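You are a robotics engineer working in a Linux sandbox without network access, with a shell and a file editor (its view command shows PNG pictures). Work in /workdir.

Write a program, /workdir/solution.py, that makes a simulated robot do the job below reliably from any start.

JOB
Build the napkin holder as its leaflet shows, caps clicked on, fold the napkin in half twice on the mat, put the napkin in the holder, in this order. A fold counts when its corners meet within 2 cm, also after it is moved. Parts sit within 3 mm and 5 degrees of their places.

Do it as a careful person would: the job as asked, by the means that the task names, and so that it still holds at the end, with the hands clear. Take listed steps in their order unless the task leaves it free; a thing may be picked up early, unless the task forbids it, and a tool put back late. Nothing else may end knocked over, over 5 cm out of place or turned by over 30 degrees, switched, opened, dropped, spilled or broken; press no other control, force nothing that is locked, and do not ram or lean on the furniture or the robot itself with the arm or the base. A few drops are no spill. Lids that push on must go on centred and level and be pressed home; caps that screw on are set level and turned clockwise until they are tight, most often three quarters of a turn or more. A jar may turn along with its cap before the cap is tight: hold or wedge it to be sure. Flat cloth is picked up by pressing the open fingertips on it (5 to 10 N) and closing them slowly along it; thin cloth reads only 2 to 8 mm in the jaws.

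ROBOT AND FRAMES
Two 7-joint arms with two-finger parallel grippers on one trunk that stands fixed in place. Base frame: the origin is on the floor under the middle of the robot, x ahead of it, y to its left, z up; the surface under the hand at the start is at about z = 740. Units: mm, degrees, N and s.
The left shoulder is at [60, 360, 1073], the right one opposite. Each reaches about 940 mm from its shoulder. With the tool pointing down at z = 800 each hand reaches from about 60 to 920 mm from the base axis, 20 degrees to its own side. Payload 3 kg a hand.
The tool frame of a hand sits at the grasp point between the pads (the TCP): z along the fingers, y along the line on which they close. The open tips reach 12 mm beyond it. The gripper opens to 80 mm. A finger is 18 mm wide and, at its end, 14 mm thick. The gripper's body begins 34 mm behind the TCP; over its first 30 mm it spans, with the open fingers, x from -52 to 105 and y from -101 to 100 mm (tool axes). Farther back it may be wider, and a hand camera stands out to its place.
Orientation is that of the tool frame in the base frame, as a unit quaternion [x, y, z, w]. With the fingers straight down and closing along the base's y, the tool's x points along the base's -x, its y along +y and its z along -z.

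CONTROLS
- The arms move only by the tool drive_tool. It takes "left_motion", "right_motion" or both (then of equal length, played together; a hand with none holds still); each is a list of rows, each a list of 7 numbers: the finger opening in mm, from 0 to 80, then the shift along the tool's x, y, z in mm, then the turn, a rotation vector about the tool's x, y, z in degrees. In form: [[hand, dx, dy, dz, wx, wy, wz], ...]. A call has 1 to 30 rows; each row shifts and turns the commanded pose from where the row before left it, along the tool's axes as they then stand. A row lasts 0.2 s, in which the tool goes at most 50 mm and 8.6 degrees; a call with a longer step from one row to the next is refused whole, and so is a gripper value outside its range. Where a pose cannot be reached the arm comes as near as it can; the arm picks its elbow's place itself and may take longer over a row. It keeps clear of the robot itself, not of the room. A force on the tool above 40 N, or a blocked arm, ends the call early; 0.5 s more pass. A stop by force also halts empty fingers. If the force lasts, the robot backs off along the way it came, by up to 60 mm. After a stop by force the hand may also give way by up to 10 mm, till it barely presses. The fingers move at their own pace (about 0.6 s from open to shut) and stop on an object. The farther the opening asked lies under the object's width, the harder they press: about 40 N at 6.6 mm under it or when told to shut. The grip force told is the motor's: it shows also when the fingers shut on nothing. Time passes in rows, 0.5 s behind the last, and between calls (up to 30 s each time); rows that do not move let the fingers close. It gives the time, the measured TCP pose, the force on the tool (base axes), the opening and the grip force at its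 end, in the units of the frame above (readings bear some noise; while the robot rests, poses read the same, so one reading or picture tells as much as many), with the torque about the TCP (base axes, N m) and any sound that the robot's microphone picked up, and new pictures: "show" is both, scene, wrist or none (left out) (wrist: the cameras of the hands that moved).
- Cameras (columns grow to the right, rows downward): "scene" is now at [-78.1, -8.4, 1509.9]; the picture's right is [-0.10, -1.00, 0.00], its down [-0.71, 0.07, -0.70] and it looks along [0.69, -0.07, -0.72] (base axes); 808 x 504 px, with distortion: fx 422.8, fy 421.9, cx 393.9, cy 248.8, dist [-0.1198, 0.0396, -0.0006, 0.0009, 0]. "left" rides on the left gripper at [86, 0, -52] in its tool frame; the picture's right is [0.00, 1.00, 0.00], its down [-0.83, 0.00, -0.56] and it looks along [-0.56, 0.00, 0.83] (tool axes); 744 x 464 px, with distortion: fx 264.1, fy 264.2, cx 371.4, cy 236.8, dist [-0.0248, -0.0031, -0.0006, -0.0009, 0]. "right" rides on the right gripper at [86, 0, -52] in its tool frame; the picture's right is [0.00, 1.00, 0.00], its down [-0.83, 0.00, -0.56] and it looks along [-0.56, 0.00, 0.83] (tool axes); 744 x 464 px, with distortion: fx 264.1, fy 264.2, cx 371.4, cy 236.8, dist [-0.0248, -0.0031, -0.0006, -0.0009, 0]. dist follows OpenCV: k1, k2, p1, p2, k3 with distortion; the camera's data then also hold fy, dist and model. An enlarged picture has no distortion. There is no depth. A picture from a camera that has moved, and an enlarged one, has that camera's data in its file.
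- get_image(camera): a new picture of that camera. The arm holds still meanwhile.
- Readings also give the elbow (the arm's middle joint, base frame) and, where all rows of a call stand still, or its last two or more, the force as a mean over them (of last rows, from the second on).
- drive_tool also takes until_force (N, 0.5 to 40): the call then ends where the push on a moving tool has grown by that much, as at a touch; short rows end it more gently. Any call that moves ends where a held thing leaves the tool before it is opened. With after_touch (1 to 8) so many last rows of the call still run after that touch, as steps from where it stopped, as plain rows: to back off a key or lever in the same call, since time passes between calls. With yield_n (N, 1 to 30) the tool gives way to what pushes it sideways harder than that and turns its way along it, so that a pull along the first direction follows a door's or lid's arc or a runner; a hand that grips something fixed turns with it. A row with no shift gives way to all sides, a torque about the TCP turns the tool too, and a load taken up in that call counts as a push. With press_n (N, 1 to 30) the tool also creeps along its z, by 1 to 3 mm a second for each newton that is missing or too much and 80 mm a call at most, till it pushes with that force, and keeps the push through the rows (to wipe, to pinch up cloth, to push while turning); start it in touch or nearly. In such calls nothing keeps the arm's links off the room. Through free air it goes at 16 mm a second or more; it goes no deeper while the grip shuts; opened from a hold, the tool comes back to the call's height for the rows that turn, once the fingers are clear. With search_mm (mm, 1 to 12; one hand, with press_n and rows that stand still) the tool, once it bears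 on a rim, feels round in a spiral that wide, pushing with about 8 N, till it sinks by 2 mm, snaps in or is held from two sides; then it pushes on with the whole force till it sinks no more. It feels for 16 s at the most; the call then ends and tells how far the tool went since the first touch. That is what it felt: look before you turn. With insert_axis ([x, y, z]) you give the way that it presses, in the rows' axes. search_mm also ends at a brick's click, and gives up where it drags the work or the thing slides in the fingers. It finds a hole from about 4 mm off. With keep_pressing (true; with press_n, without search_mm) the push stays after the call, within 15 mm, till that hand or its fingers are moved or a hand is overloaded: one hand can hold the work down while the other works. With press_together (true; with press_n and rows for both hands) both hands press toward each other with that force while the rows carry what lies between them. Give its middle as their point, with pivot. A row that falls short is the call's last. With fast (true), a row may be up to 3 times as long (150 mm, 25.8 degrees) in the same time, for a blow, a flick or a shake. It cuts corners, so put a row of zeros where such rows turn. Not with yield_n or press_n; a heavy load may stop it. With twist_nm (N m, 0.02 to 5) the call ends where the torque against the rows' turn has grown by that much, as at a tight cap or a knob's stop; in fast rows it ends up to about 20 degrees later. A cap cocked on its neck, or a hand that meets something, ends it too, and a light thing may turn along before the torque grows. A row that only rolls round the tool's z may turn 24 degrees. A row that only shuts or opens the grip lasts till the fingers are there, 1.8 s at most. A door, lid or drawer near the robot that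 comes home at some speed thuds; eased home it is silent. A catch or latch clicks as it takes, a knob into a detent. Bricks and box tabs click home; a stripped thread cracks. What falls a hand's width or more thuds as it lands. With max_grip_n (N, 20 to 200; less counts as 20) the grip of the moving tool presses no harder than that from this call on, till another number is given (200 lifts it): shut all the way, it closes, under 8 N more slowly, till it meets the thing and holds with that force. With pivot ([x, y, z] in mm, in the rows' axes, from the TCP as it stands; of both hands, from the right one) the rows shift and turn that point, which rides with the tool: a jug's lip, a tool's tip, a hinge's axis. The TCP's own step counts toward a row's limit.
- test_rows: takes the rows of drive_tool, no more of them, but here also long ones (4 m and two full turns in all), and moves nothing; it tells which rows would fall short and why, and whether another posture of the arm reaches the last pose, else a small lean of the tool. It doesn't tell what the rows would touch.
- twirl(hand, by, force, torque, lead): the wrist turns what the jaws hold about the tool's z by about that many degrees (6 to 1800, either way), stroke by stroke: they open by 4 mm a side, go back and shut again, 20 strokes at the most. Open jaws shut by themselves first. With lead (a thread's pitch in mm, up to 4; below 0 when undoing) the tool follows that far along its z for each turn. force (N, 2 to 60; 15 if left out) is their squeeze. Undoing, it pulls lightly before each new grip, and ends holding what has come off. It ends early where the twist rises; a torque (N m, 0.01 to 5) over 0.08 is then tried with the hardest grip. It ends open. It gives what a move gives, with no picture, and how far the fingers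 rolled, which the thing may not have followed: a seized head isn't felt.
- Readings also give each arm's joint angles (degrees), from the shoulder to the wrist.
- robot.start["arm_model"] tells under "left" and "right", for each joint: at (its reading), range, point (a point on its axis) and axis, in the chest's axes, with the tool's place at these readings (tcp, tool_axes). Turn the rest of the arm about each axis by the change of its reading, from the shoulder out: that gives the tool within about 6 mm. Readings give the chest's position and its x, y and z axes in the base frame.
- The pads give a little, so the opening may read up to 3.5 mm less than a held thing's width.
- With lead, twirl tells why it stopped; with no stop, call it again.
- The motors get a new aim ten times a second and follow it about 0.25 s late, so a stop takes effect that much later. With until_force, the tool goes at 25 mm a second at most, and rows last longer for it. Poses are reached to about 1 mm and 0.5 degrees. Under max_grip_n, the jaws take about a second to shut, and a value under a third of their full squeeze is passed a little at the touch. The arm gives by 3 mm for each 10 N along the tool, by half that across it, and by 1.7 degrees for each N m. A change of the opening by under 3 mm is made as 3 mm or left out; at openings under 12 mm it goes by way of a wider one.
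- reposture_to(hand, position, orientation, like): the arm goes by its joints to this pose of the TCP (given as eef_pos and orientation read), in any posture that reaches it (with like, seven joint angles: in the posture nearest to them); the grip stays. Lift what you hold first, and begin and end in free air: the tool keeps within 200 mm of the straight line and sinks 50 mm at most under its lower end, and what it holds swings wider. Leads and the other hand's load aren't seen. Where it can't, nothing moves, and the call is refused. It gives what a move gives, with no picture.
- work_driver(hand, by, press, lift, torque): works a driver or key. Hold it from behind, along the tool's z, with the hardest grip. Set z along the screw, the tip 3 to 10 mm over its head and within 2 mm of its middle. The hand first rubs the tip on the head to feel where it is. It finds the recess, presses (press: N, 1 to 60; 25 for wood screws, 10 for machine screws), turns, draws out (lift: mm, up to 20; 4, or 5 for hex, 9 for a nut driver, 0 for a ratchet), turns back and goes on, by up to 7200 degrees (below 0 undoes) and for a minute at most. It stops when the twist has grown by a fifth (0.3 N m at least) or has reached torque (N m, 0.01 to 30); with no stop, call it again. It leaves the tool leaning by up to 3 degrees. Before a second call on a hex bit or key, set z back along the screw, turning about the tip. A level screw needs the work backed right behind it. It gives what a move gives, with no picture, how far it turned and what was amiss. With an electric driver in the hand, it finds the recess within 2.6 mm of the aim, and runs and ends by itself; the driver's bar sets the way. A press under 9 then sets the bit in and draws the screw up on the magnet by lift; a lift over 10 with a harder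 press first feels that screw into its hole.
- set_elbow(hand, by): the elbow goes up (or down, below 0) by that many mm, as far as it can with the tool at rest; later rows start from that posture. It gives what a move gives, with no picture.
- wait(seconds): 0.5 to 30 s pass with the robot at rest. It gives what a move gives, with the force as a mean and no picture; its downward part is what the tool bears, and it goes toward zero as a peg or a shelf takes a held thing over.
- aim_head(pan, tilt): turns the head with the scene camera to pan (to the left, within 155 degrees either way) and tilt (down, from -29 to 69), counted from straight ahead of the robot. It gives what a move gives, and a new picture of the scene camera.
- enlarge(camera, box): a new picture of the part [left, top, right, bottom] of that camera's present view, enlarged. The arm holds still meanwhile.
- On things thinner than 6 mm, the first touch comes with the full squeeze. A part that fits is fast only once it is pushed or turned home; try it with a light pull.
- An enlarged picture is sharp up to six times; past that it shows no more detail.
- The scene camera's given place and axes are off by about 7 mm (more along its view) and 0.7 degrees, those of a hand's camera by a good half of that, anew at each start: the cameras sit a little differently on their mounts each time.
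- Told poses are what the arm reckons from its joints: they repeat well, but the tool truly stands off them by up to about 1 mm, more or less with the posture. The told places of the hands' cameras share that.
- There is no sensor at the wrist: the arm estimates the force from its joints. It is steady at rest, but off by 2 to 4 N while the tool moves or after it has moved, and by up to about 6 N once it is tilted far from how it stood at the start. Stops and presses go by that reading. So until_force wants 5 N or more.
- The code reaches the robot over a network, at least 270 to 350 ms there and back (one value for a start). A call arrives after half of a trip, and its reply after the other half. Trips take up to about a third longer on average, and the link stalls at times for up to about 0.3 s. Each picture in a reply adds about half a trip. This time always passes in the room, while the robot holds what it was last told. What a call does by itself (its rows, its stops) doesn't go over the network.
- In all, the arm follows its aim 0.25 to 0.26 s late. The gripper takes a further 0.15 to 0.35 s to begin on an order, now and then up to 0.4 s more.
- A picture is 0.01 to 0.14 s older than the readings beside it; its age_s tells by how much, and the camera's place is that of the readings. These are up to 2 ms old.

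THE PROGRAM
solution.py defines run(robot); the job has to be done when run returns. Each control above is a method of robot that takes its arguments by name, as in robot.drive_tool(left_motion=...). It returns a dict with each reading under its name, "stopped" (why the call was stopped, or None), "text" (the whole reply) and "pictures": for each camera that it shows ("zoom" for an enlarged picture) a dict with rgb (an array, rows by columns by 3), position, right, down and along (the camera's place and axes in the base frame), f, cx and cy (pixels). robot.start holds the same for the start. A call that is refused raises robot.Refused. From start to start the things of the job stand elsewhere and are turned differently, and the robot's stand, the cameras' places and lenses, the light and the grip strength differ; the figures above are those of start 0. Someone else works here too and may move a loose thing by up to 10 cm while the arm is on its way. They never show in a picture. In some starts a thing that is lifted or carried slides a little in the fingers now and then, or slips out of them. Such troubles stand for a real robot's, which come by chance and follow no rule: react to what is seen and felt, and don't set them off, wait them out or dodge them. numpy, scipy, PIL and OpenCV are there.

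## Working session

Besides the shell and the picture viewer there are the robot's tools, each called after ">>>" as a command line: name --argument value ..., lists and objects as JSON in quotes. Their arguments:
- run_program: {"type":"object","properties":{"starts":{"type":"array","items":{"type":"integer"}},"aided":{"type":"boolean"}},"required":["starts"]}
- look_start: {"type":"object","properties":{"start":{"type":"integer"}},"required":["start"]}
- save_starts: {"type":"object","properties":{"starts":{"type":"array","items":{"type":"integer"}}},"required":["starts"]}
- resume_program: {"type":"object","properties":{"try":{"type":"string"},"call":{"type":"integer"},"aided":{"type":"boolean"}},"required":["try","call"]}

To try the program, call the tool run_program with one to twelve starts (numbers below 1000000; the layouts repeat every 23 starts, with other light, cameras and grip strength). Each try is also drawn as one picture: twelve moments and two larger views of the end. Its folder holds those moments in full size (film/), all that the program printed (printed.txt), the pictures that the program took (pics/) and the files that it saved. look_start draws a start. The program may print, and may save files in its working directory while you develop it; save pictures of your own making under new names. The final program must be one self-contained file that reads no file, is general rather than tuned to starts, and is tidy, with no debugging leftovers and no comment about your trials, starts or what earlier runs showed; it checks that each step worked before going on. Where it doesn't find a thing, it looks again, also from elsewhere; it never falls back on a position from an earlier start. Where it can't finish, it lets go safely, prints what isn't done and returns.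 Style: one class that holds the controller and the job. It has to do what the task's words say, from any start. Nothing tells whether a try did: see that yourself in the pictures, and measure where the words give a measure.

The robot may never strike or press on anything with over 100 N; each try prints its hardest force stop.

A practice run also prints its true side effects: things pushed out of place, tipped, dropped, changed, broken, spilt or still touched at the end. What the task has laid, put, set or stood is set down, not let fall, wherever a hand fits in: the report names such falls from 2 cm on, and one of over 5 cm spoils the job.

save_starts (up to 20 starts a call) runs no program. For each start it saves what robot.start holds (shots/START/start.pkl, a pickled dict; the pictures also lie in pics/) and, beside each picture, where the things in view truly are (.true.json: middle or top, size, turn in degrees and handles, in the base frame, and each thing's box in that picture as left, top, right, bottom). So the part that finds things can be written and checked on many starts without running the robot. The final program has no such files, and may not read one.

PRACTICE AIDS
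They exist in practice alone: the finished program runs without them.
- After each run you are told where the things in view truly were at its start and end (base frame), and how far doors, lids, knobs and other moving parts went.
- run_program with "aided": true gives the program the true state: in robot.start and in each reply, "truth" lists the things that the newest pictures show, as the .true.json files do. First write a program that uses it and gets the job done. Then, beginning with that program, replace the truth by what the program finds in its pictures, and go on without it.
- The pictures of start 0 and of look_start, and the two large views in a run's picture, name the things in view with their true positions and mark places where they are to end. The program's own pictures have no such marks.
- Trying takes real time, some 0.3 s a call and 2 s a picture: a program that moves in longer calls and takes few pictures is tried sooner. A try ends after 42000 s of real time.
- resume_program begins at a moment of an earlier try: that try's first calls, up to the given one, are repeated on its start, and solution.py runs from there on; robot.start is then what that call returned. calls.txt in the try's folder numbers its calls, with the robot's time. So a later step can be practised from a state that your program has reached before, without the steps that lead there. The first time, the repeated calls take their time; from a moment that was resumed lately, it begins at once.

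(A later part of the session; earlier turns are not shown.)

```bash
cd /workdir && cat src/34_napkin.py src/39_run.py dev/xl.py dev/x16.py dev/q.py dev/nap.py dev/spy.py dev.sh mk.sh
```

```text
    # ------------------------------------------------------------ the napkin

    def see_napkin(self):
        """Measures the napkin's corners from above, and the first time also the mat."""
        for attempt in range(2):
            if self.napkin is None or attempt:
                spotted = (find_napkin(masked(view, grown(self.built_boxes(), 15)), (600, 200), (340, 480)) for view in self.overviews())
                self.napkin = next((found[0] for found in spotted if found), self.napkin)
            if self.napkin is None:
                break
            middle = self.napkin.mean(0)
            for view in self.views('left', middle - (40, 0, 0), heights=(1070,)):
                view = masked(view, grown(self.built_boxes(), 3))
                self.mat = find_mat(view) if self.mat is None else self.mat
                found = find_napkin(view, middle[:2], 330)
                if found and self.mat is not None:
                    self.napkin = found[0]
                    return found[1]
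        raise Trouble("the napkin isn't found")

    def sheets(self):
        """For each way to face the napkin: a frame in its middle with y along a mid line, and its half sizes."""
        for k in range(4):
            a, b, c, d = np.roll(self.napkin, k, 0)
            along, across = (b + c - a - d) / 2, (c + d - a - b) / 2
            yield frame(self.napkin.mean(0), spin(bearing(across) - 90)), norm(along) / 2, norm(across) / 2

    def room_for_cloth(self, outline):
        """How far an outline on the table keeps from the holder and from the table's rim."""
        points = (outline + (np.roll(outline, -1, 0) - outline) * np.linspace(0, 1, 7)[:-1, None, None]).reshape(-1, 3)
        holder = np.abs(apply(inverse(self.holder), points)[:, :2]).max(1).min() - BASE_HALF
        return min(holder, outline[:, 0].min() - TABLE_FRONT, self.mat[1, 3] + MAT_HALF + 100 - outline[:, 1].max())

    def plan_press(self, hand, spots, motions, obstacles):
        """The cost and pose for a hand to press on one of these spots, the first being best, and follow the motions."""
        options = []
        for (rank, spot), lean, yaw in itertools.product(enumerate(spots), (0, 10, 20, 28), range(-180, 180, 30)):
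            pose = tool(at(spot, TABLE + 14 + 0.4 * lean), yaw, lean, bearing(spot - shoulder(hand)))
            effort = max(strain(hand, motion @ pose) for motion in (motions[0], motions[-1]))
            options.append((rank + lean / 5 + effort / 5 + abs(twist(hand, motions[len(motions) // 2] @ pose)) / 100, pose))
        return cheapest(options, lambda pose: max(crowding(motion @ pose, 20, obstacles) + strain(hand, motion @ pose) / 50
                                                  for motion in motions), enough=4)

    def plan_pinch(self, pinch):
        """Where to pinch the next crease, and how to slide the napkin first if the hands can't get at it.
        Returns the crease's frame, half the distance of the hands, and the hands' ways for sliding or None."""
        obstacles, options = self.obstacles(), []
        room = min(self.room_for_cloth(self.napkin), 12) - 2
        for sheet, length, width in self.sheets():
            for angle in range(-100, 101, 10):
                yaw = wrap(yaw_of(sheet) + angle)
                if width > 1.5 * length or abs(yaw) > 45:
                    continue
                for dx, dy in itertools.product(range(-300, 61, 20), range(-120, 121, 20)):
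                    distance = pair_distance(frame(sheet[:3, 3] + (dx, dy, 0), spin(yaw)), width - INSET)
                    effort = 3 + abs(angle) / 15 + np.hypot(dx, dy) / 60 + (max(0, distance - 735) / 15) ** 2
                    if distance < 765:
                        options.append(((yaw / 25) ** 2 + effort * any((angle, dx, dy)),
                                        dict(sheet=sheet, length=length, width=width, angle=angle, shift=vec(dx, dy, 0))))

        def extra_cost(option):
            sheet, length, width = option['sheet'], option['length'], option['width']
            motions = slide(sheet[:3, 3], option['shift'], option['angle'])
            cost = pair_cost(hand_pair(motions[-1] @ sheet, width - INSET, 13), pinch.opening, obstacles)
            if cost == np.inf or not (option['angle'] or option['shift'].any()):
                return cost
            if any(self.room_for_cloth(apply(motion, self.napkin)) < room for motion in motions):
                return np.inf
            option['ways'] = {}
            for hand in HANDS:
                if self.folds:
                    end = np.sign(sheet[1, 0]) * SIDE[hand]
                    spots = [(end * (length - inset), 0, 0) for inset in (30, 55)]
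                else:
                    spots = [(25 - length, SIDE[hand] * (width - inset), 0) for inset in (25, 55, 85)]
                effort, pose = self.plan_press(hand, apply(sheet, spots), motions, obstacles)
                if pose is None:
                    return np.inf
                cost, option['ways'][hand] = cost + effort, [motion @ pose for motion in motions]
            return cost

        _, option = cheapest(options, extra_cost, enough=6)
        if option is None:
            corner, middle = min(self.napkin, key=lambda corner: corner[0]), self.napkin.mean(0)
            motions = slide(middle, vec(min(380 - corner[0], -20), np.clip(self.mat[1, 3] + 30 - middle[1], -80, 80), 0), 0)
            _, pose = self.plan_press('left', [corner + 40 * unit(middle - corner)], motions, obstacles)
            if pose is None or corner[0] < 340:
                raise Trouble("the hands can't get at the napkin")
            return None, None, {'left': [motion @ pose for motion in motions]}
        return option['sheet'], option['width'] - INSET, option.get('ways')

    def hover_over_napkin(self, poses, opening):
        """Brings the hands over these poses. Returns whether the napkin still lies where it was measured."""
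        self.grip = dict.fromkeys(HANDS, float(opening))
        self.travel({hand: raised(pose, HOVER + 15) for hand, pose in poses.items()})
        others = {hand: moved_boxes(self.pose(other), hand_boxes(opening)) for hand, other in zip(HANDS, HANDS[::-1])}
        return all(napkin_lies_at(masked(self.look(hand), grown(self.built_boxes() + others[hand], 5)), self.napkin) for hand in poses)

    def drag(self, ways):
        """Slides the napkin with the fingertips pressed on it."""
        if not self.hover_over_napkin({hand: way[0] for hand, way in ways.items()}, 20):
            return
        self.move({hand: [shifted(way[0], (0, 0, 25)), shifted(way[0], (0, 0, 3))] for hand, way in ways.items()}, step=20)
        self.hold_still(ways, 5, press_n=4)
        self.drive({hand: [raised(pose, self.pose(hand)[2, 3]) for pose in way[1:]] for hand, way in ways.items()}, step=20, press_n=4)
        self.napkin = apply(ways['left'][-1] @ inverse(ways['left'][0]), self.napkin)
        self.rise(HANDS, 860)

    def path_cost(self, release, half, way, pinch, obstacles):
        return max(pair_cost(hand_pair(release, half, height, way * ahead), 80 if height < 25 and not ahead else 26, obstacles)
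                   for ahead, height in pinch.path + pinch.sweep)

    def plan_stow(self, half, way):
        """The cost and the frame for releasing the napkin in the holder, with its free edge to this side."""
        obstacles = self.obstacles()
        obstacles = obstacles[obstacles[:, 2] > TABLE + FLOOR + 10]
        releases = [self.holder @ frame((0, 0, FLOOR), spin(yaw)) @ frame((-way * sum(CARRY.span) / 2, 0, 0)) for yaw in range(0, 360, 90)]
        release = min(releases, key=lambda release: abs(yaw_of(release)))
        return max(pair_cost(hand_pair(release, half, height, way * ahead), 26, obstacles) for ahead, height in CARRY.path + CARRY.sweep), release

    def plan_lay(self, half, pinch):
        """Where on the mat to release the folded napkin, to which side of the hands it is to lie, and its outline there."""
        obstacles, options = self.obstacles(), []
        near, far = pinch.span
        for way, yaw in itertools.product((1, -1), range(-50, 51, 10)):
            later = min(self.plan_stow(half, way)[0], 100) + (yaw / 30) ** 2 if pinch is SECOND_FOLD else ((abs(yaw) - 25) / 20) ** 2
            for x, y in itertools.product(range(-130, 131, 10), repeat=2):
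                release = frame(apply(self.mat, (x, y, 0)), spin(yaw)) @ frame((-way * (near + far) / 2, 0, 0))
                outline = apply(release, [(way * ahead, way * side * (half + INSET), 0) for ahead, side in ((near, -1), (far, -1), (far, 1), (near, 1))])
                overhang = np.abs(apply(inverse(self.mat), outline)[:, :2]).max() - MAT_HALF
                distance = pair_distance(release, half, -way * 15)
                if overhang < 25 and (distance < 762 or pinch is FIRST_FOLD):
                    cost = (max(0, overhang + 8) / 6) ** 2 + (max(0, distance - 740) / 15) ** 2 + distance / 200
                    cost += (max(0, pair_distance(release, half, way * pinch.path[0][0]) - 760) / 40) ** 2
                    options.append((later + cost, (release, way, outline)))

        def extra_cost(option):
            release, way, outline = option
            trail = outline + np.outer((0, 1, 1, 0), release[:3, 0] * way * (pinch.path[0][0] - far))
            room = self.room_for_cloth(trail)
            return np.inf if room < 12 else self.path_cost(release, half, way, pinch, obstacles) + (max(0, 35 - room) / 10) ** 2

        _, option = cheapest(options, extra_cost, enough=30)
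        if option is None:
            raise Trouble('there is no room on the mat')
        return option

    def pinch_up(self, grip, half, pinch):
        """Presses the open jaws on the napkin and closes them slowly."""
        poses = hand_pair(grip, half, 16)
        self.move({hand: [shifted(pose, (0, 0, 20)), pose] for hand, pose in poses.items()}, step=20, tolerance=2.5)
        steps = round(pinch.opening / 4.3)
        rows = [[opening] + [0] * 6 for opening in [pinch.opening] * 6 + np.linspace(pinch.opening, 0, steps + 1)[1:].tolist() + [0, 0]]
        self.call('drive_tool', left_motion=rows, right_motion=rows, press_n=pinch.force)
        self.grip = dict.fromkeys(HANDS, 0.0)

    def move_pair(self, stations, half, **options):
        """Takes both hands through stations of (frame on the table, ahead, height)."""
        pairs = [hand_pair(grip, half, height, ahead) for grip, ahead, height in stations]
        self.move({hand: [pair[hand] for pair in pairs] for hand in HANDS}, **options)

    def lift_cloth(self, grip, half, goal):
        """Lifts the pinched napkin till it hangs free, and carries it over the goal."""
        self.move_pair([(grip, 0, 110), (grip, 0, 250)], half, step=15, tolerance=6)
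        motions = slide(grip[:3, 3], at(goal[:3, 3] - grip[:3, 3], 0), wrap(yaw_of(goal) - yaw_of(grip)))
        self.move_pair([(motion @ grip, 0, 250) for motion in motions[1:]], half, step=18, tolerance=6)

    def lay_cloth(self, release, half, way, pinch):
        """Lowers the hanging napkin while drawing back, so that it lies down flat, and lets go."""
        path, sweep = ([(release, way * ahead, height) for ahead, height in part] for part in (pinch.path, pinch.sweep))
        self.move_pair(path[:1], half, step=15, tolerance=3)
        self.hold_still(HANDS, 3)
        self.move_pair(path[1:], half, step=12)
        self.set_grip(HANDS, 26)
        self.move_pair(sweep, half, step=8)
        self.rise(HANDS, 870)

    def fold(self):
        pinch = (FIRST_FOLD, SECOND_FOLD)[self.folds]
        for _ in range(6):
            self.see_napkin()
            grip, half, ways = self.plan_pinch(pinch)
            if ways:
                self.drag(ways)
            elif self.hover_over_napkin(hand_pair(grip, half, 0), pinch.opening):
                break
        else:
            raise Trouble("the napkin can't be brought within reach")
        release, way, outline = self.plan_lay(half, pinch)
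        self.pinch_up(grip, half, pinch)
        self.lift_cloth(grip, half, release @ frame((way * pinch.path[0][0], 0, 0)))
        self.lay_cloth(release, half, way, pinch)
        self.napkin, self.crease = outline, -way * release[:3, 0]
        self.folds += 1

    def stow(self):
        """Takes the folded napkin by its last crease and lays it into the holder."""
        for _ in range(4):
            self.see_napkin()
            sheet, length, width = max((s for s in self.sheets() if s[0][0, 0] > 0), key=lambda s: abs(s[0][:3, 0] @ self.crease))
            half, way = max(width - INSET, 66), -np.sign(sheet[:3, 0] @ self.crease)
            grip = sheet @ frame((-way * (length - 22), 0, 0))
            if self.hover_over_napkin(hand_pair(grip, half, 0), CARRY.opening):
                break
        _, release = self.plan_stow(half, way)
        self.pinch_up(grip, half, CARRY)
        self.lift_cloth(grip, half, release @ frame((way * CARRY.path[0][0], 0, 0)))
        self.lay_cloth(release, half, way, CARRY)
        self.stowed = True

    def run(self):
        try:
            self.survey()
            self.build()
        except (Trouble, self.robot.Refused) as trouble:
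            print('Not finished:', trouble)
        self.park(*HANDS)


def run(robot):
    NapkinJob(robot).run()
STATES = {83: 62, 69: 63, 70: 65, 68: 65, 89: 72, 71: 52, 81: 61, 74: 51}
I = lambda a: np.round(a).astype(int)
def corners(job, g):
    job.call('get_image', camera='scene'); t = things(job, 'napkin')[0]; job.top = t['top_z'] - TABLE; return apply(inverse(g), np.array(t['own_corners'], float))
def jaws(job, gs, F, hands=HANDS):
    r = job.call('drive_tool', **{h + '_motion': [[float(g)] + [0] * 6 for g in gs] for h in hands}, **({'press_n': F} if F else {})); job.grip.update(dict.fromkeys(hands, float(gs[-1])))
    if r['stopped']: job.stops = getattr(job, 'stops', '') + ' STOP(%s)' % r['stopped'][:25]
    return r
def pair(job, grip, half, path, step=15, **k):
    """path of (ahead, height[, pitch]); pitch > 0 lowers the finger on the +x side"""
    def pose(h, a, z, p=0):
        P = hand_pair(grip, half, z, a)[h]; return frame(P[:3, 3], turn(grip[:3, 1] * p) @ P[:3, :3])
    return job.drive({h: [pose(h, *s) for s in path] for h in HANDS}, step=step, **k)
def ramp(a, b, rate=4.2): return list(np.linspace(a, b, max(1, round(abs(a - b) / rate)) + 1)[1:])
def tilt(job, grip): return ' '.join('%.2f' % np.degrees(-job.pose(h)[2, 1] * np.sign(job.pose(h)[:3, 1] @ grip[:3, 0])) for h in HANDS)
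def begin():
    v, name = variant(); job = _JOB[0]; restore(job, '031_start%d' % v['s'], STATES[v['s']]); base, half = hands_frame(job); C = corners(job, base)
    free = np.sign(C[0, 1]); i1, i2 = v.get('ins', (17, 17)); half = (166 - i1 - i2) / 2
    a, b = C[C[:, 0] > C[:, 0].mean()].mean(0), C[C[:, 0] < C[:, 0].mean()].mean(0)
    grip = base @ frame(at((a + b) / 2, 0), spin(bearing(a - b))) @ frame((v.get('dx', 0), -free * (i1 + half), 0))
    return v, name, grip, half, 'left' if free > 0 else 'right'
def spread(Z): return max(norm(a - b) for a in Z for b in Z)
def lays(job, half, tests, fh, way=1):
    g = frame((450, 235, TABLE))
    for n, (pitch, kind) in enumerate(tests):
        P = lambda path, s: pair(job, g, half, [(a, z, -p) for a, z, p in path], s)
        P([(200, 220, pitch)], 20); job.hold_still(HANDS, 4); Z = corners(job, g); h = job.pose('left')[2, 3] - TABLE - Z[:, 2]; job.call('enlarge', camera=fh, box=[222, 200, 522, 398])
        H = float(np.median(h)); e = min(pitch, 22)
        path = {'long': [(H + 123, H + 2, pitch), (H + 53, H - 20, pitch), (H - 17, H - 38, pitch), (85, 85, min(pitch, 45)), (30, 40, e), (0, 24, e)],
                'short': [(H + 22, H + 7, pitch), (H - 23, H - 20, pitch), (85, 85, min(pitch, 45)), (30, 40, e), (0, 24, e)]}[kind]
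        P([(path[0][0], 205, pitch), path[0]], 20); job.hold_still(HANDS, 4); P(path[1:], 12); Z = corners(job, g)
        result('   ', pitch, kind, 'H', I(h), 'lay', I(Z[:, 0]), I(Z[:, 1]), 'e%d' % spread(Z), 'w', job.width('left'), job.width('right'))
        if n + 1 < len(tests): P([(60, 110, e), (110, 210, e)], 20)
def one(job, hands, grip, half, z, p=0.2, step=5):
    def pose(h):
        P = hand_pair(grip, half, z, 0)[h]; return frame(P[:3, 3], turn(grip[:3, 1] * p) @ P[:3, :3])
    job.drive({h: [pose(h)] for h in hands}, step=step)
def main(job):
    v, name, grip, half, fh = begin(); F = 7; op = v['op']; job.grip = dict.fromkeys(HANDS, float(op)); out = [name, '|']
    ch = 'left' if fh == 'right' else 'right'; s = SIDE[ch]
    pair(job, grip, half, [(0, 35), (0, 19)], 25); one(job, HANDS, grip, half, 16)
    jaws(job, [op] * 5 + ramp(op, 12) + [12], F); one(job, HANDS, grip, half, 19); jaws(job, [0] * 3, 0, [ch]); jaws(job, [40] * 3, 0, [fh])
    job.drive({fh: [hand_pair(grip, half, 70)[fh], hand_pair(grip, half + 160, 150)[fh]]}, step=30)
    def C(z, roll, dy=0):
        P = hand_pair(grip, half - dy, z)[ch]; return frame(P[:3, 3], turn(grip[:3, 0] * roll * s) @ P[:3, :3])
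    job.drive({fh: [frame(hand_pair(grip, half + 170, 140)[fh][:3, 3], turn(grip[:3, 0] * 50 * s) @ job.pose(fh)[:3, :3])]}, step=30)
    def show():
        Z = corners(job, grip) - apply(inverse(grip), job.pose(ch)[:3, 3]); out.append(I(Z).tolist())
        px = project(dict(job.reading['pictures']['scene'], camera=camera_pose(job.reading['pictures']['scene'])), at(grip[:3, 3], 860)[None])[0]
        job.call('enlarge', camera='scene', box=[int(px[0] - 150), int(px[1] - 100), int(px[0] + 150), int(px[1] + 100)]); job.call('enlarge', camera=fh, box=[122, 60, 622, 390])
    for z, roll, dy in v['path']:
        job.drive({ch: [C(z, roll, dy)]}, step=10); job.hold_still([ch], 3); show()
    result(*out, job.width(ch))
def variant():
    import fcntl
    with open('/workdir/dev/queue.txt', 'r+') as f:
        fcntl.flock(f, fcntl.LOCK_EX); L = f.read().split('\n'); f.seek(0); f.truncate(); f.write('\n'.join(L[1:]))
    note('VARIANT', L[0]); return eval('dict(%s)' % L[0]), L[0]
def result(*a):
    with open('/workdir/dev/results.txt', 'a') as f: print(*a, file=f)
def nap_truth(job, tag, rel=False):
    t = things(job, 'napkin')
    if not t: return note('  NAP', tag, 'unseen')
    t = t[0]; C = np.array(t['own_corners'])
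    D = [norm(C[i] - C[j]) for i, j in ((0, 1), (1, 2), (2, 3), (3, 0), (0, 2), (1, 3))]
    if rel:
        l, r = job.pose('left')[:3, 3], job.pose('right')[:3, 3]
        C = apply(inverse(frame(at((l + r) / 2, TABLE), spin(bearing(l - r) - 90))), C)
        tag += ' h%d w%.1f/%.1f' % (l[2] - TABLE, job.width('left'), job.width('right'))
    note('  NAP', tag, ' '.join('%d,%d,%d' % tuple(np.round(c)) for c in C), 'top', int(t['top_z'] - TABLE), 'D', np.round(D).astype(int))
    return C
def peek(job, tag):
    job.call('get_image', camera='scene'); return nap_truth(job, tag, True)
def watch(job):
    see = job.see_napkin
    def see_napkin():
        s = see(); note('  SEEN straight %.2f' % s, 'sides', [round(norm(b - a)) for a, b in sides_of(job.napkin)]); nap_truth(job, 'see%d' % job.folds); return s
    job.see_napkin = see_napkin
    obstacles = job.obstacles
    def obs(but=None):
        keep = job.seated, job.capped; job.seated = job.capped = {0, 1, 2, 3}
        r = obstacles(but); job.seated, job.capped = keep; return r
    job.obstacles = obs
def hands_frame(job):
    l, r = job.pose('left')[:3, 3], job.pose('right')[:3, 3]
    return frame(at((l + r) / 2, TABLE), spin(bearing(l - r) - 90)), norm(l - r) / 2
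def both(job, grip, half, path, step=15, **k):
    return job.drive({h: [hand_pair(grip, half, z, a)[h] for a, z in path] for h in HANDS}, step=step, **k)
def shot(job, h='right', box=(172, 150, 572, 430)): job.call('enlarge', camera=h, box=list(box))


# ---- development spy
import sys as _sys, pickle as _pickle, traceback as _tb, time as _time
np.set_printoptions(precision=2, suppress=True, linewidth=220)
_LOG = []; _JOB = []; _TXT = open('spy.txt', 'w')
def note(*a): print('#%d' % len(_LOG), *a, file=_TXT, flush=True)
class Spy:
    def __init__(s, r): s._r = r; s.start = r.start; s.Refused = r.Refused; s.truth = r.start.get('truth')
    def __getattr__(s, name):
        def f(**k):
            r = getattr(s._r, name)(**k)
            st = [fr.name for fr in _tb.extract_stack()[:-1] if fr.name not in ('call', '<genexpr>', '<lambda>', 'run', '<module>', 'persist')]
            d = {a: b for a, b in r.items() if a != 'pictures'}
            d['cams'] = {c: {a: b for a, b in p.items() if a != 'rgb'} for c, p in (r.get('pictures') or {}).items()}
            d['state'] = _pickle.dumps({a: b for a, b in vars(_JOB[0]).items() if a not in ('robot', 'reading', 'dev') and not callable(b)})
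            _LOG.append((name, k, d, st[-4:]))
            if r.get('truth'): s.truth = r['truth']
            hs = [h for h in HANDS if h + '_motion' in k or k.get('camera') == h]
            o = ' '.join('%s=%s' % (a, b) for a, b in k.items() if 'motion' not in a and a != 'insert_axis')
            note('>'.join([x for x in st if x not in ('drive', 'move', 'look', 'hold_still')][-2:]), o, *['%s %s w%.1f F%s' % (h[0], r[h + '_eef_pos'], r[h + '_width'], np.round(r[h + '_contact_force']).astype(int).tolist()) for h in hs if h + '_eef_pos' in r], *(['STOP', r['stopped']] if r.get('stopped') else []), *(['HEARD', r['heard']] if r.get('heard') else []))
            return r
        return f
_track = track
def track(view, outline, pose, spans, tilt=0.0):
    P, sup = _track(view, outline, pose, spans, tilt)
    caller = _sys._getframe(1).f_code.co_name
    if caller not in ('caps_in', 'see_panels'):
        e = inverse(pose) @ P; note('   track', caller, 'sup %.2f' % sup, 'step', np.r_[e[:3, 3], rotvec_of(e[:3, :3])])
    return P, sup
_Trouble_init = Trouble.__init__
def _ti(self, *a): Exception.__init__(self, *a); note('   TROUBLE', *a)
Trouble.__init__ = _ti
def run(robot):
    job = NapkinJob(Spy(robot)); _pickle.dump({a: b for a, b in robot.start.items() if a != 'pictures'}, open('start.pkl', 'wb'))
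    _JOB.append(job)
    try:
        (main if 'main' in globals() else NapkinJob.run)(job)
    except Exception:
        print(_tb.format_exc()[-900:])
    _pickle.dump(_LOG, open('log.pkl', 'wb'))
    print('calls', len(_LOG), 'time %.0f' % job.reading['time'])
def restore(job, run, call):
    L = _pickle.load(open('/workdir/runs/%s/log.pkl' % run, 'rb')); vars(job).update(_pickle.loads(L[call - 1][2]['state']))
def things(job, name): return [t for t in job.robot.truth if t['name'] == name and 'centre' in t]
#!/bin/bash
cd /workdir; cat src/*.py dev/spy.py "$@" > solution.py; python -m py_compile solution.py
#!/bin/bash
cat "$@" > /workdir/solution.py
```

```bash
cd /workdir && cat src/25_models.py src/27_find.py
```

```text
# ---------------------------------------------------------------- shapes

def finger_boxes(opening):
    gap = opening / 2
    return [box(np.eye(4), x, (side * gap, side * (gap + thick)), z) for side in (1, -1)
            for x, thick, z in (((-9, 9), 14, (2, 12)), ((-10, 10), 20, (-13, 2)), ((-11, 11), 26, (-34, -13)))]


def hand_boxes(opening):
    """Fingers, body, camera and wrist in the tool's frame."""
    origin = np.eye(4)
    camera = frame((90, 0, -63), turn((0, -34, 0)))
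    return finger_boxes(opening) + [
        box(origin, (-22, 22), (-101, 101), (-60, -34)), box(origin, (-32, 32), (-104, 104), (-100, -60)),
        box(origin, (-52, 0), (-18, 18), (-80, -41)), box(camera, (-15, 15), (-22, 22), (-14, 14)),
        box(origin, (0, 85), (-15, 15), (-95, -62)), box(origin, (-46, 46), (-46, 46), (-260, -100))]


def grown(boxes, margin):
    return [(middle, half + margin) for middle, half in boxes]


def post_frame(corner):
    """A post's place on the holder, with x and y pointing outward."""
    return frame((0, 0, 0), spin(90 * corner)) @ frame((POST_AT, POST_AT, 0))


def slot_frame(side):
    """Where a seated panel stands on the holder, with x along it."""
    return frame((0, 0, 0), spin(90 * side)) @ frame((POST_AT, 0, FLOOR), spin(90))


def prism_edges(pose, corners, bottom, top):
    ring = list(zip(corners, corners[1:] + corners[:1]))
    edges = [((*a, z), (*b, z)) for a, b in ring for z in (bottom, top)] + [((*a, bottom), (*a, top)) for a in corners]
    return [apply(pose, edge) for edge in edges]


def rectangle(x, y):
    return [(x, y), (-x, y), (-x, -y), (x, -y)]


def panel_box(pose):
    return box(pose, (-PANEL_HALF, PANEL_HALF), (-PANEL_THICK / 2, PANEL_THICK / 2), (0, PANEL_HIGH))


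def cap_box(pose):
    return box(pose, (-CAP_RADIUS, CAP_RADIUS), (-CAP_RADIUS, CAP_RADIUS), (0, CAP_HIGH))


def cap_frame(corner):
    return post_frame(corner) @ frame((0, 0, POST_TOP))


def holder_boxes():
    boxes = [box(np.eye(4), (-BASE_HALF, BASE_HALF), (-BASE_HALF, BASE_HALF), (0, FLOOR))]
    for corner in range(4):
        boxes += [box(post_frame(corner), x, y, (0, POST_TOP)) for x, y in (
            ((-6, 12), (-6, 12)), ((-12, 0), (3.5, 12)), ((3.5, 12), (-12, 0)), ((-12, -3.5), (-12, -3.5)))]
        boxes.append(box(post_frame(corner), (-2.7, 2.7), (-2.7, 2.7), (0, PEG_TOP)))
    return boxes


def edge_outline(edges, solids, covers=()):
    """An outline function for straight edges: eye -> visible points and their directions."""
    points, directions = [], []
    for a, b in edges:
        length = norm(b - a)
        count = max(1, round(length ** 0.7 / 1.3))
        points += [a + (b - a) * t for t in np.linspace(1.5, length - 1.5, count + 2)[1:-1] / length]
        directions += [unit(b - a)] * count
    points, directions = np.array(points), np.array(directions)
    blockers = grown(solids, -0.15) + list(covers)

    def outline(eye):
        visible = ~hidden(blockers, eye, points)
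        return points[visible], directions[visible]
    return outline


def holder_outline(sides=(), corners=()):
    """The holder's edges that show with panels on these sides and caps on these corners."""
    post = [(12, 12), (-12, 12), (-12, 3.5), (-6, 3.5), (-6, -3.5), (-12, -3.5),
            (-12, -12), (-3.5, -12), (-3.5, -6), (3.5, -6), (3.5, -12), (12, -12)]
    edges, inner = [], POST_AT - POST_HALF
    for k in range(4):
        edges += [edge for edge in prism_edges(post_frame(k), post, FLOOR, POST_TOP) if edge[:, 2].max() > FLOOR]
        side = frame((0, 0, 0), spin(90 * k))
        edges += [apply(side, [(BASE_HALF, -half, z), (BASE_HALF, half, z)]) for half, z in ((BASE_HALF, 0), (inner, FLOOR))]
    covers = grown([panel_box(slot_frame(k)) for k in sides], 0.7) + [cap_box(cap_frame(k)) for k in corners]
    return edge_outline(edges, holder_boxes(), covers)


def panel_outline(whole=False):
    """The edges of a panel's top face, or of all of it; the short ones count four times."""
    edges = prism_edges(np.eye(4), rectangle(PANEL_HALF, PANEL_THICK / 2), 0, PANEL_HIGH)
    edges = [edge for edge in edges if whole or edge[:, 2].min() > 0]
    return edge_outline(edges + [edge for edge in edges if norm(edge[1] - edge[0]) < 10] * 3, [panel_box(np.eye(4))])


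def pad_outline(opening):
    """The tip and the back of the dark pads, on the camera's side of the fingers."""
    edges = []
    for side in (1, -1):
        corner = vec(8.9, side * (opening / 2 + 9.3), 9.2)
        edges += [np.array([corner, corner - (0, 0, 14)]), np.array([corner, corner - (0, side * 9, 0)])] * 6
    return edge_outline(edges, [])


def cap_outline(eye):
    """A cap's silhouette: a short cylinder under a dome."""
    rings = [(CAP_RADIUS, z) for z in np.linspace(0, CAP_SIDE, 5)[:-1]]
    rings += [(CAP_RADIUS * c, CAP_SIDE + (CAP_HIGH - CAP_SIDE) * s) for c, s, _ in map(heading, range(0, 91, 6))]
    circle = np.array([heading(a) for a in range(0, 360, 6)])
    points = np.concatenate([circle * radius + (0, 0, z) for radius, z in rings])
    axes = Rotation.align_vectors([unit(vec(0, 0, 10) - eye)], [(0, 0, 1)])[0].as_matrix()
    local = (points - eye) @ axes
    hull = points[cv2.convexHull(np.float32(local[:, :2] / local[:, 2:] * 1000), returnPoints=False)[:, 0]]
    hull = np.vstack([hull, hull[:1]])
    along = np.r_[0, np.cumsum(norm(np.diff(hull, axis=0)))]
    even = np.stack([np.interp(np.linspace(0, along[-1], 61)[:-1], along, hull[:, k]) for k in range(3)], -1)
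    return even, unit(np.roll(even, -1, 0) - np.roll(even, 1, 0))


# ---------------------------------------------------------------- fitting shapes to pictures

def edge_profiles(view, outline, pose, reach):
    """Along the normals of a shape's visible outline: how sharply the colour changes within `reach` pixels.
    `pose` is the shape's place in the camera's frame."""
    points, directions = outline(inverse(pose)[:3, 3])
    pixels = project(view, apply(pose, points), np.eye(4))
    tangents = project(view, apply(pose, points + 0.5 * directions), np.eye(4)) - pixels
    usable = inside(view, pixels, 4) & (norm(tangents) > 0.05) & (norm(tangents) < 10)
    usable[usable] = view['covered'][tuple(np.round(pixels[usable, ::-1]).astype(int).T)] < 0.5
    points, pixels, tangents = points[usable], pixels[usable], unit(tangents[usable])
    normals = tangents[:, ::-1] * (1, -1)
    offsets = np.arange(-reach, reach + 0.1, 0.5)
    if not len(points):
        return points, pixels, normals, offsets, np.zeros((0, len(offsets)))
    lines = pixels[:, None] + normals[:, None] * np.r_[-reach - 0.5, offsets, reach + 0.5][:, None]
    colours = sum(sample(view['smooth'], lines + tangents[:, None] * k) for k in (-1, 0, 1)) / 3
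    return points, pixels, normals, offsets, norm(colours[:, 2:] - colours[:, :-2])


def normal_shifts(view, place, params, points, normals):
    """How far each point moves along its normal, in pixels, per unit of each parameter."""
    here = project(view, apply(place(view, params), points), np.eye(4))
    return np.stack([((project(view, apply(place(view, params + step), points), np.eye(4)) - here) * normals).sum(1) / 0.01
                     for step in np.eye(len(params)) * 0.01], -1)


def sweep(view, outline, place, params, spans):
    """The best of a grid of parameters within the spans, by the edges that the outline then lies on."""
    points, _, normals, offsets, edges = edge_profiles(view, outline, place(view, params), 40)
    if len(points) < 10:
        return params
    edges = ndimage.maximum_filter1d(np.tanh(edges / 15), 3, axis=1)
    shifts = normal_shifts(view, place, params, points, normals)
    counts = np.clip(np.ceil(spans * np.percentile(np.abs(shifts), 80, axis=0) / 2), 0, 8).astype(int)
    grid = np.array(list(itertools.product(*(np.linspace(-s, s, 2 * n + 1) * (n > 0) for s, n in zip(spans, counts)))))
    index = np.clip(np.round((grid @ shifts.T - offsets[0]) * 2), 0, len(offsets) - 1).astype(int)
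    return params + grid[edges[np.arange(len(points)), index].sum(1).argmax()]


def fit(sightings, params, prior, spread):
    """Moves outlines onto the edges in pictures. A sighting is (view, outline, place), where place(view, params)
    gives the outline's pose in the camera's frame; the parameters are expected within `spread` of `prior`.
    Returns the parameters and, for the worst sighting, the share of its outline that lies on an edge."""
    params, spread = np.array(params, float), np.array(spread, float)
    for width in (3, 2.5, 2, 1.5, 1.2, 1, 1, 1):
        rows, targets, support = [np.diag(1 / spread)], [(prior - params) / spread], []
        for view, outline, place in sightings:
            points, _, normals, offsets, edges = edge_profiles(view, outline, place(view, params), np.ceil(2 * width) + 1)
            if len(points) < 10:
                return params, 0.0
            crest = np.zeros_like(edges)
            crest[:, 1:-1] = edges[:, 1:-1] * (edges[:, 1:-1] >= np.maximum(edges[:, :-2], edges[:, 2:]))
            best = np.clip((np.sqrt(crest) * np.exp(-(offsets / width) ** 2 / 4)).argmax(1), 1, len(offsets) - 2)
            before, top, after = (edges[np.arange(len(best)), best + k] for k in (-1, 0, 1))
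            offset = offsets[best] + np.clip(0.25 * (after - before) / (2 * top - before - after + 1e-6), -0.5, 0.5)
            weight = np.clip((top - 4) / 10, 0, 1) / (1 + (2 * offset / width) ** 2)
            rows.append(normal_shifts(view, place, params, points, normals) * weight[:, None])
            targets.append(offset * weight)
            support.append(np.mean((top > 5) & (np.abs(offset) < 1.2)))
        params = params + np.linalg.lstsq(np.vstack(rows), np.concatenate(targets), rcond=None)[0]
    return params, min(support)


def upright(params):
    """The pose of a thing that stands level: x, y, z and yaw."""
    return frame(params[:3], spin(params[3]))


def levelled(pose, z):
    return frame(at(pose[:3, 3], z), spin(yaw_of(pose)))


def track(view, outline, pose, spans, tilt=0.0):
    """Finds a thing near this pose, within these spans of x, y, z and yaw in its own axes.
    Returns its pose and the share of its outline that the picture bears out."""
    def place(view, step):
        return inverse(view['camera']) @ nudged(pose, step)
    spans = vec(*spans[:3], 0, 0, spans[3])
    step = sweep(view, outline, place, np.zeros(6), spans)
    step = sweep(view, outline, place, step, spans / 3)
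    spread = spans / 2 + (0, 0, 0, tilt, tilt, 0) + 1e-3
    step, support = fit([(view, outline, place)], step, step * (1, 1, 0, 0, 0, 1), spread)
    return nudged(pose, step), support


def calibrate(view, holder, outline):
    """Where a hand's camera truly sits, from a view of the holder that also shows the pads.
    Returns the correction to the camera's pose, the holder's pose and the support."""
    def on_holder(view, params):
        return inverse(nudged(view['camera'], params[:6])) @ holder @ upright(params[6:])

    def on_tool(view, params):
        return inverse(nudged(view['camera'], params[:6])) @ view['tool']

    def mount_for(xy):
        return np.r_[at(xy, TABLE - holder[2, 3]) @ view['camera'][:3, :3], 0, 0, 0]

    holder, _ = track(view, outline, holder, (20, 20, 16, 4))
    bare, pads = dict(view, covered=view['covered'] * 0), pad_outline(view['opening'])
    xy = sweep(bare, pads, lambda view, xy: on_tool(view, mount_for(xy)), np.zeros(2), vec(10, 10))
    params = np.r_[mount_for(xy), np.zeros(4)]
    holder = raised(shifted(holder, at(xy, 0)), TABLE)
    params, support = fit([(view, outline, on_holder), (bare, pads, on_tool)], params, np.zeros(10),
                          (4, 4, 8, 0.5, 0.5, 0.5, 20, 20, 2, 5))
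    return params[:6], holder @ upright(params[6:]), support


# ---------------------------------------------------------------- finding things

def bar_kernel(length, width, yaw, step, offset=(0, 0), radius=None):
    """A filter that averages over a turned rectangle of a plan."""
    cells = np.arange(-round((radius or length * 0.75) / step), round((radius or length * 0.75) / step) + 1) * step
    local = np.stack(np.broadcast_arrays(cells[:, None], cells[None]), -1) @ spin(yaw)[:2, :2] - offset
    weight = np.clip((vec(length, width) / 2 - np.abs(local)) / step + 0.5, 0, 1).prod(-1)
    return np.float32(weight / weight.sum())


def smooth(image, kernel):
    return cv2.filter2D(np.float32(image), -1, kernel, borderType=cv2.BORDER_CONSTANT)


def find_square(places, within, around, side, yaws, least):
    """The pose of the square on a plan that gathers most of one score within it and of another around it."""
    step, best = norm(places[1, 0] - places[0, 0]), (least, None)
    for yaw in yaws:
        inner, outer = (bar_kernel(size, size, yaw, step, radius=0.85 * side) for size in (side, side + 40))
        ring = np.maximum(outer - inner * outer.max() / inner.max(), 0)
        score = smooth(within, inner) + smooth(around, ring / ring.sum())
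        index = np.unravel_index(score.argmax(), score.shape)
        best = max(best, (score[index], frame(at(places[index], TABLE), spin(yaw))), key=lambda pair: pair[0])
    return best[1]


def find_holder(view):
    """The wooden square of the holder's base, roughly, or None."""
    places, tint, seen = plan(view, TABLE + FLOOR, (600, -100), (330, 620), 5)
    wood, ground = has_colour(tint, 'wood') & seen, has_colour(tint, 'table', 'mat') & seen
    return find_square(places, wood * 1.0 - ground, ground * 0.5 - wood, 2 * BASE_HALF, range(-45, 45, 3), 0.35)


def find_mat(view):
    """The mat, which the napkin may cover in part, or None."""
    places, tint, seen = plan(view, TABLE, (700, 200), (380, 560), 4)
    mat, table = has_colour(tint, 'mat') & seen, has_colour(tint, 'table') & seen
    return find_square(places, mat * 2.0 - table, table * 0.5 - mat, 2 * MAT_HALF, range(-6, 7, 2), 0.4)


def napkin_plan(view, middle, half):
    """The places of a plan of the view, which of them the napkin covers, and which of them are seen."""
    places, tint, seen = plan(view, TABLE + 2, middle, half, 1.5)
    labels, count = ndimage.label(ndimage.binary_opening(has_colour(tint, 'white', 'check', 'blue') & seen, iterations=3))
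    checks = np.bincount(labels[has_colour(tint, 'check')], minlength=count + 2)[1:]
    return places, ndimage.binary_fill_holes(labels == 1 + checks.argmax()) & (checks.max() > 200), seen


def sides_of(corners):
    return zip(corners, np.roll(corners, -1, 0))


def find_napkin(view, middle, half):
    """The four corners of the napkin's outline, counterclockwise, and the share of its rim that lies on
    straight sides between them. None if the view doesn't show all four sides."""
    places, cloth, seen = napkin_plan(view, middle, half)
    rim = places[cloth & ~ndimage.binary_erosion(cloth) & ndimage.binary_erosion(seen, iterations=6)]
    if len(rim) < 100:
        return None
    corners = np.c_[cv2.boxPoints(cv2.minAreaRect(np.float32(rim[:, :2]))), np.full(4, TABLE)]
    for tolerance in (25, 12, 6, 4):
        lines, straight = [], np.zeros(len(rim), bool)
        for a, b in sides_of(corners):
            along, aside, _ = apply(inverse(frame(a, spin(bearing(b - a)))), rim).T
            straight |= np.abs(aside) < tolerance
            near = rim[(np.abs(aside) < tolerance) & (along > tolerance) & (along < norm(b - a) - tolerance)]
            if len(near) < 15:
                return None
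            dx, dy, x, y = cv2.fitLine(np.float32(near[:, :2]), cv2.DIST_L1, 0, 0.01, 0.01).ravel()
            lines.append(np.cross((x, y, 1), (dx, dy, 0)))
        meetings = np.cross(np.roll(lines, 1, 0), lines)
        corners[:, :2] = meetings[:, :2] / meetings[:, 2:]
    return corners, straight.mean()


def napkin_lies_at(view, corners):
    """Whether the part of the napkin's rim that this view shows is where these corners put it."""
    places, cloth, seen = napkin_plan(view, corners.mean(0)[:2], 260)
    depth = np.min([(places - a) @ heading(bearing(b - a) + 90) for a, b in sides_of(corners)], axis=0)
    band = seen & (np.abs(depth) > 4) & (np.abs(depth) < 12) & (norm(places[..., :2] - view['tool'][:2, 3]) < 200)
    return np.mean(cloth[band] == (depth[band] > 0)) > 0.88


def grain_runs_along_x(view, holder):
    cells = np.arange(-80.0, 81, 2)
    floor = apply(holder, np.stack(np.broadcast_arrays(cells[:, None], cells[None], FLOOR), -1))
    shade = cv2.GaussianBlur(sample(view['tint'], project(view, floor))[..., 2], (0, 0), 1.5)
    return np.abs(np.diff(shade.mean(0))).mean() > np.abs(np.diff(shade.mean(1))).mean()


def find_panels(view, colour, middle, half):
    """Rough poses of the panels of one colour that stand in the rack: long, thin, bright strips."""
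    step = 1.5
    places, tint, seen = plan(view, TABLE + RACK_FLOOR + PANEL_HIGH, middle, half, step)
    light = np.exp(tint[..., 2] - np.median(tint[..., 2][seen])) if seen.any() else seen * 0.0
    image = np.float32(np.where(has_colour(tint, colour), light, 0.4 * np.minimum(light, 1.2)) * seen)
    size = max(image.shape)
    best, best_yaw = np.zeros(image.shape, np.float32), np.zeros(image.shape)
    for yaw in np.arange(-90, 90, 1.5):
        to_turned = cv2.getRotationMatrix2D((image.shape[1] / 2, image.shape[0] / 2), -yaw, 1)
        to_turned[:, 2] += (size - vec(*image.shape[::-1])) / 2
        turned = cv2.blur(cv2.warpAffine(image, to_turned, (size, size)), (3, 1))
        ridge = np.clip(turned - np.maximum(np.roll(turned, 5, 1), np.roll(turned, -5, 1)), -0.2, 0.5)
        quarter = cv2.blur(ridge, (1, 33))
        score = cv2.blur(ridge, (1, 137)) / 2 + np.min([np.roll(quarter, k, 0) for k in (-50, -17, 17, 50)], 0) / 2
        score = cv2.warpAffine(score, to_turned, image.shape[::-1], flags=cv2.INTER_LINEAR | cv2.WARP_INVERSE_MAP)
        best_yaw[score > best] = yaw
        best = np.maximum(best, score)
    found = []
    for index in peaks(best, 0.16, 4):
        pose = frame(at(places[index], TABLE + RACK_FLOOR), spin(best_yaw[index]))
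        if all(np.any(np.abs(apply(inverse(other), pose[:3, 3])[:2]) > (150, 22)) for other in found):
            found.append(pose)
    return found


def find_caps(view, middle, half):
    """Rough places of round white things of a cap's size on the table."""
    step = 1.5
    places, tint, seen = plan(view, TABLE + CAP_HIGH / 2, middle, half, step)
    white = has_colour(tint, 'white', 'check') & seen
    cells = np.arange(-16, 17) * step
    radius = np.hypot(cells[:, None], cells[None])
    core, ring = np.float32(radius < 9), np.float32((radius > 16) & (radius < 22))
    score = smooth(white, core / core.sum()) - smooth(white | ~seen, ring / ring.sum())
    score = cv2.GaussianBlur(score, (0, 0), 1.5)
    return [frame(at(places[index], TABLE)) for index in peaks(score, 0.4, 18 / step)]


def find_leaflet(view, beyond):
    """The foot of what stands behind the work, as a frame with x pointing away from the robot, or None."""
    step = 2
    places, tint, seen = plan(view, TABLE, (beyond[0] + 170, beyond[1]), (170, 200), step)
    standing = ndimage.minimum_filter1d(~has_colour(tint, 'table', 'mat') & seen, 25, axis=0, origin=-12)
    first = standing.argmax(0)
    columns = np.flatnonzero(standing.any(0) & has_colour(tint[first - 4, np.arange(len(first))], 'table') & (first > 4))
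    feet = places[first[columns], columns]
    if len(feet) < 30:
        return None
    feet = feet[np.abs(feet[:, 0] - np.median(feet[:, 0])) < 6]
    if len(feet) < 20:
        return None
    slope = np.clip(np.polyfit(feet[:, 1], feet[:, 0], 1)[0], -0.05, 0.05)
    return frame(feet.mean(0), spin(-np.degrees(slope)))


def panel_colour(view, pose):
    """Whether the top of the panel at this pose is blue or white; None if neither."""
    strip = apply(pose, [[(x, 0, PANEL_HIGH) for x in np.linspace(-95, 95, 40)]])
    pixels = project(view, strip)
    seen = inside(view, pixels, 2) & (sample(view['covered'], pixels) < 0.5)
    tint = sample(view['tint'], pixels)[seen]
    return next((name for name in ('blue', 'white') if len(tint) > 8 and has_colour(tint, name).mean() > 0.6), None)


def stands_out_white(view, pose):
    """How much whiter it is within a cap's outline than just around it."""
    rim = project(view, apply(pose, cap_outline(apply(inverse(pose), view['camera'][:3, 3]))[0]))
    rings = rim.mean(0) + (rim - rim.mean(0)) * vec(0.3, 0.7, 1.3, 1.5)[:, None, None]
    white = has_colour(sample(view['tint'], rings), 'white', 'check')
    return white[:2].mean() - white[2:].mean() if inside(view, rim).all() else 0.0
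```

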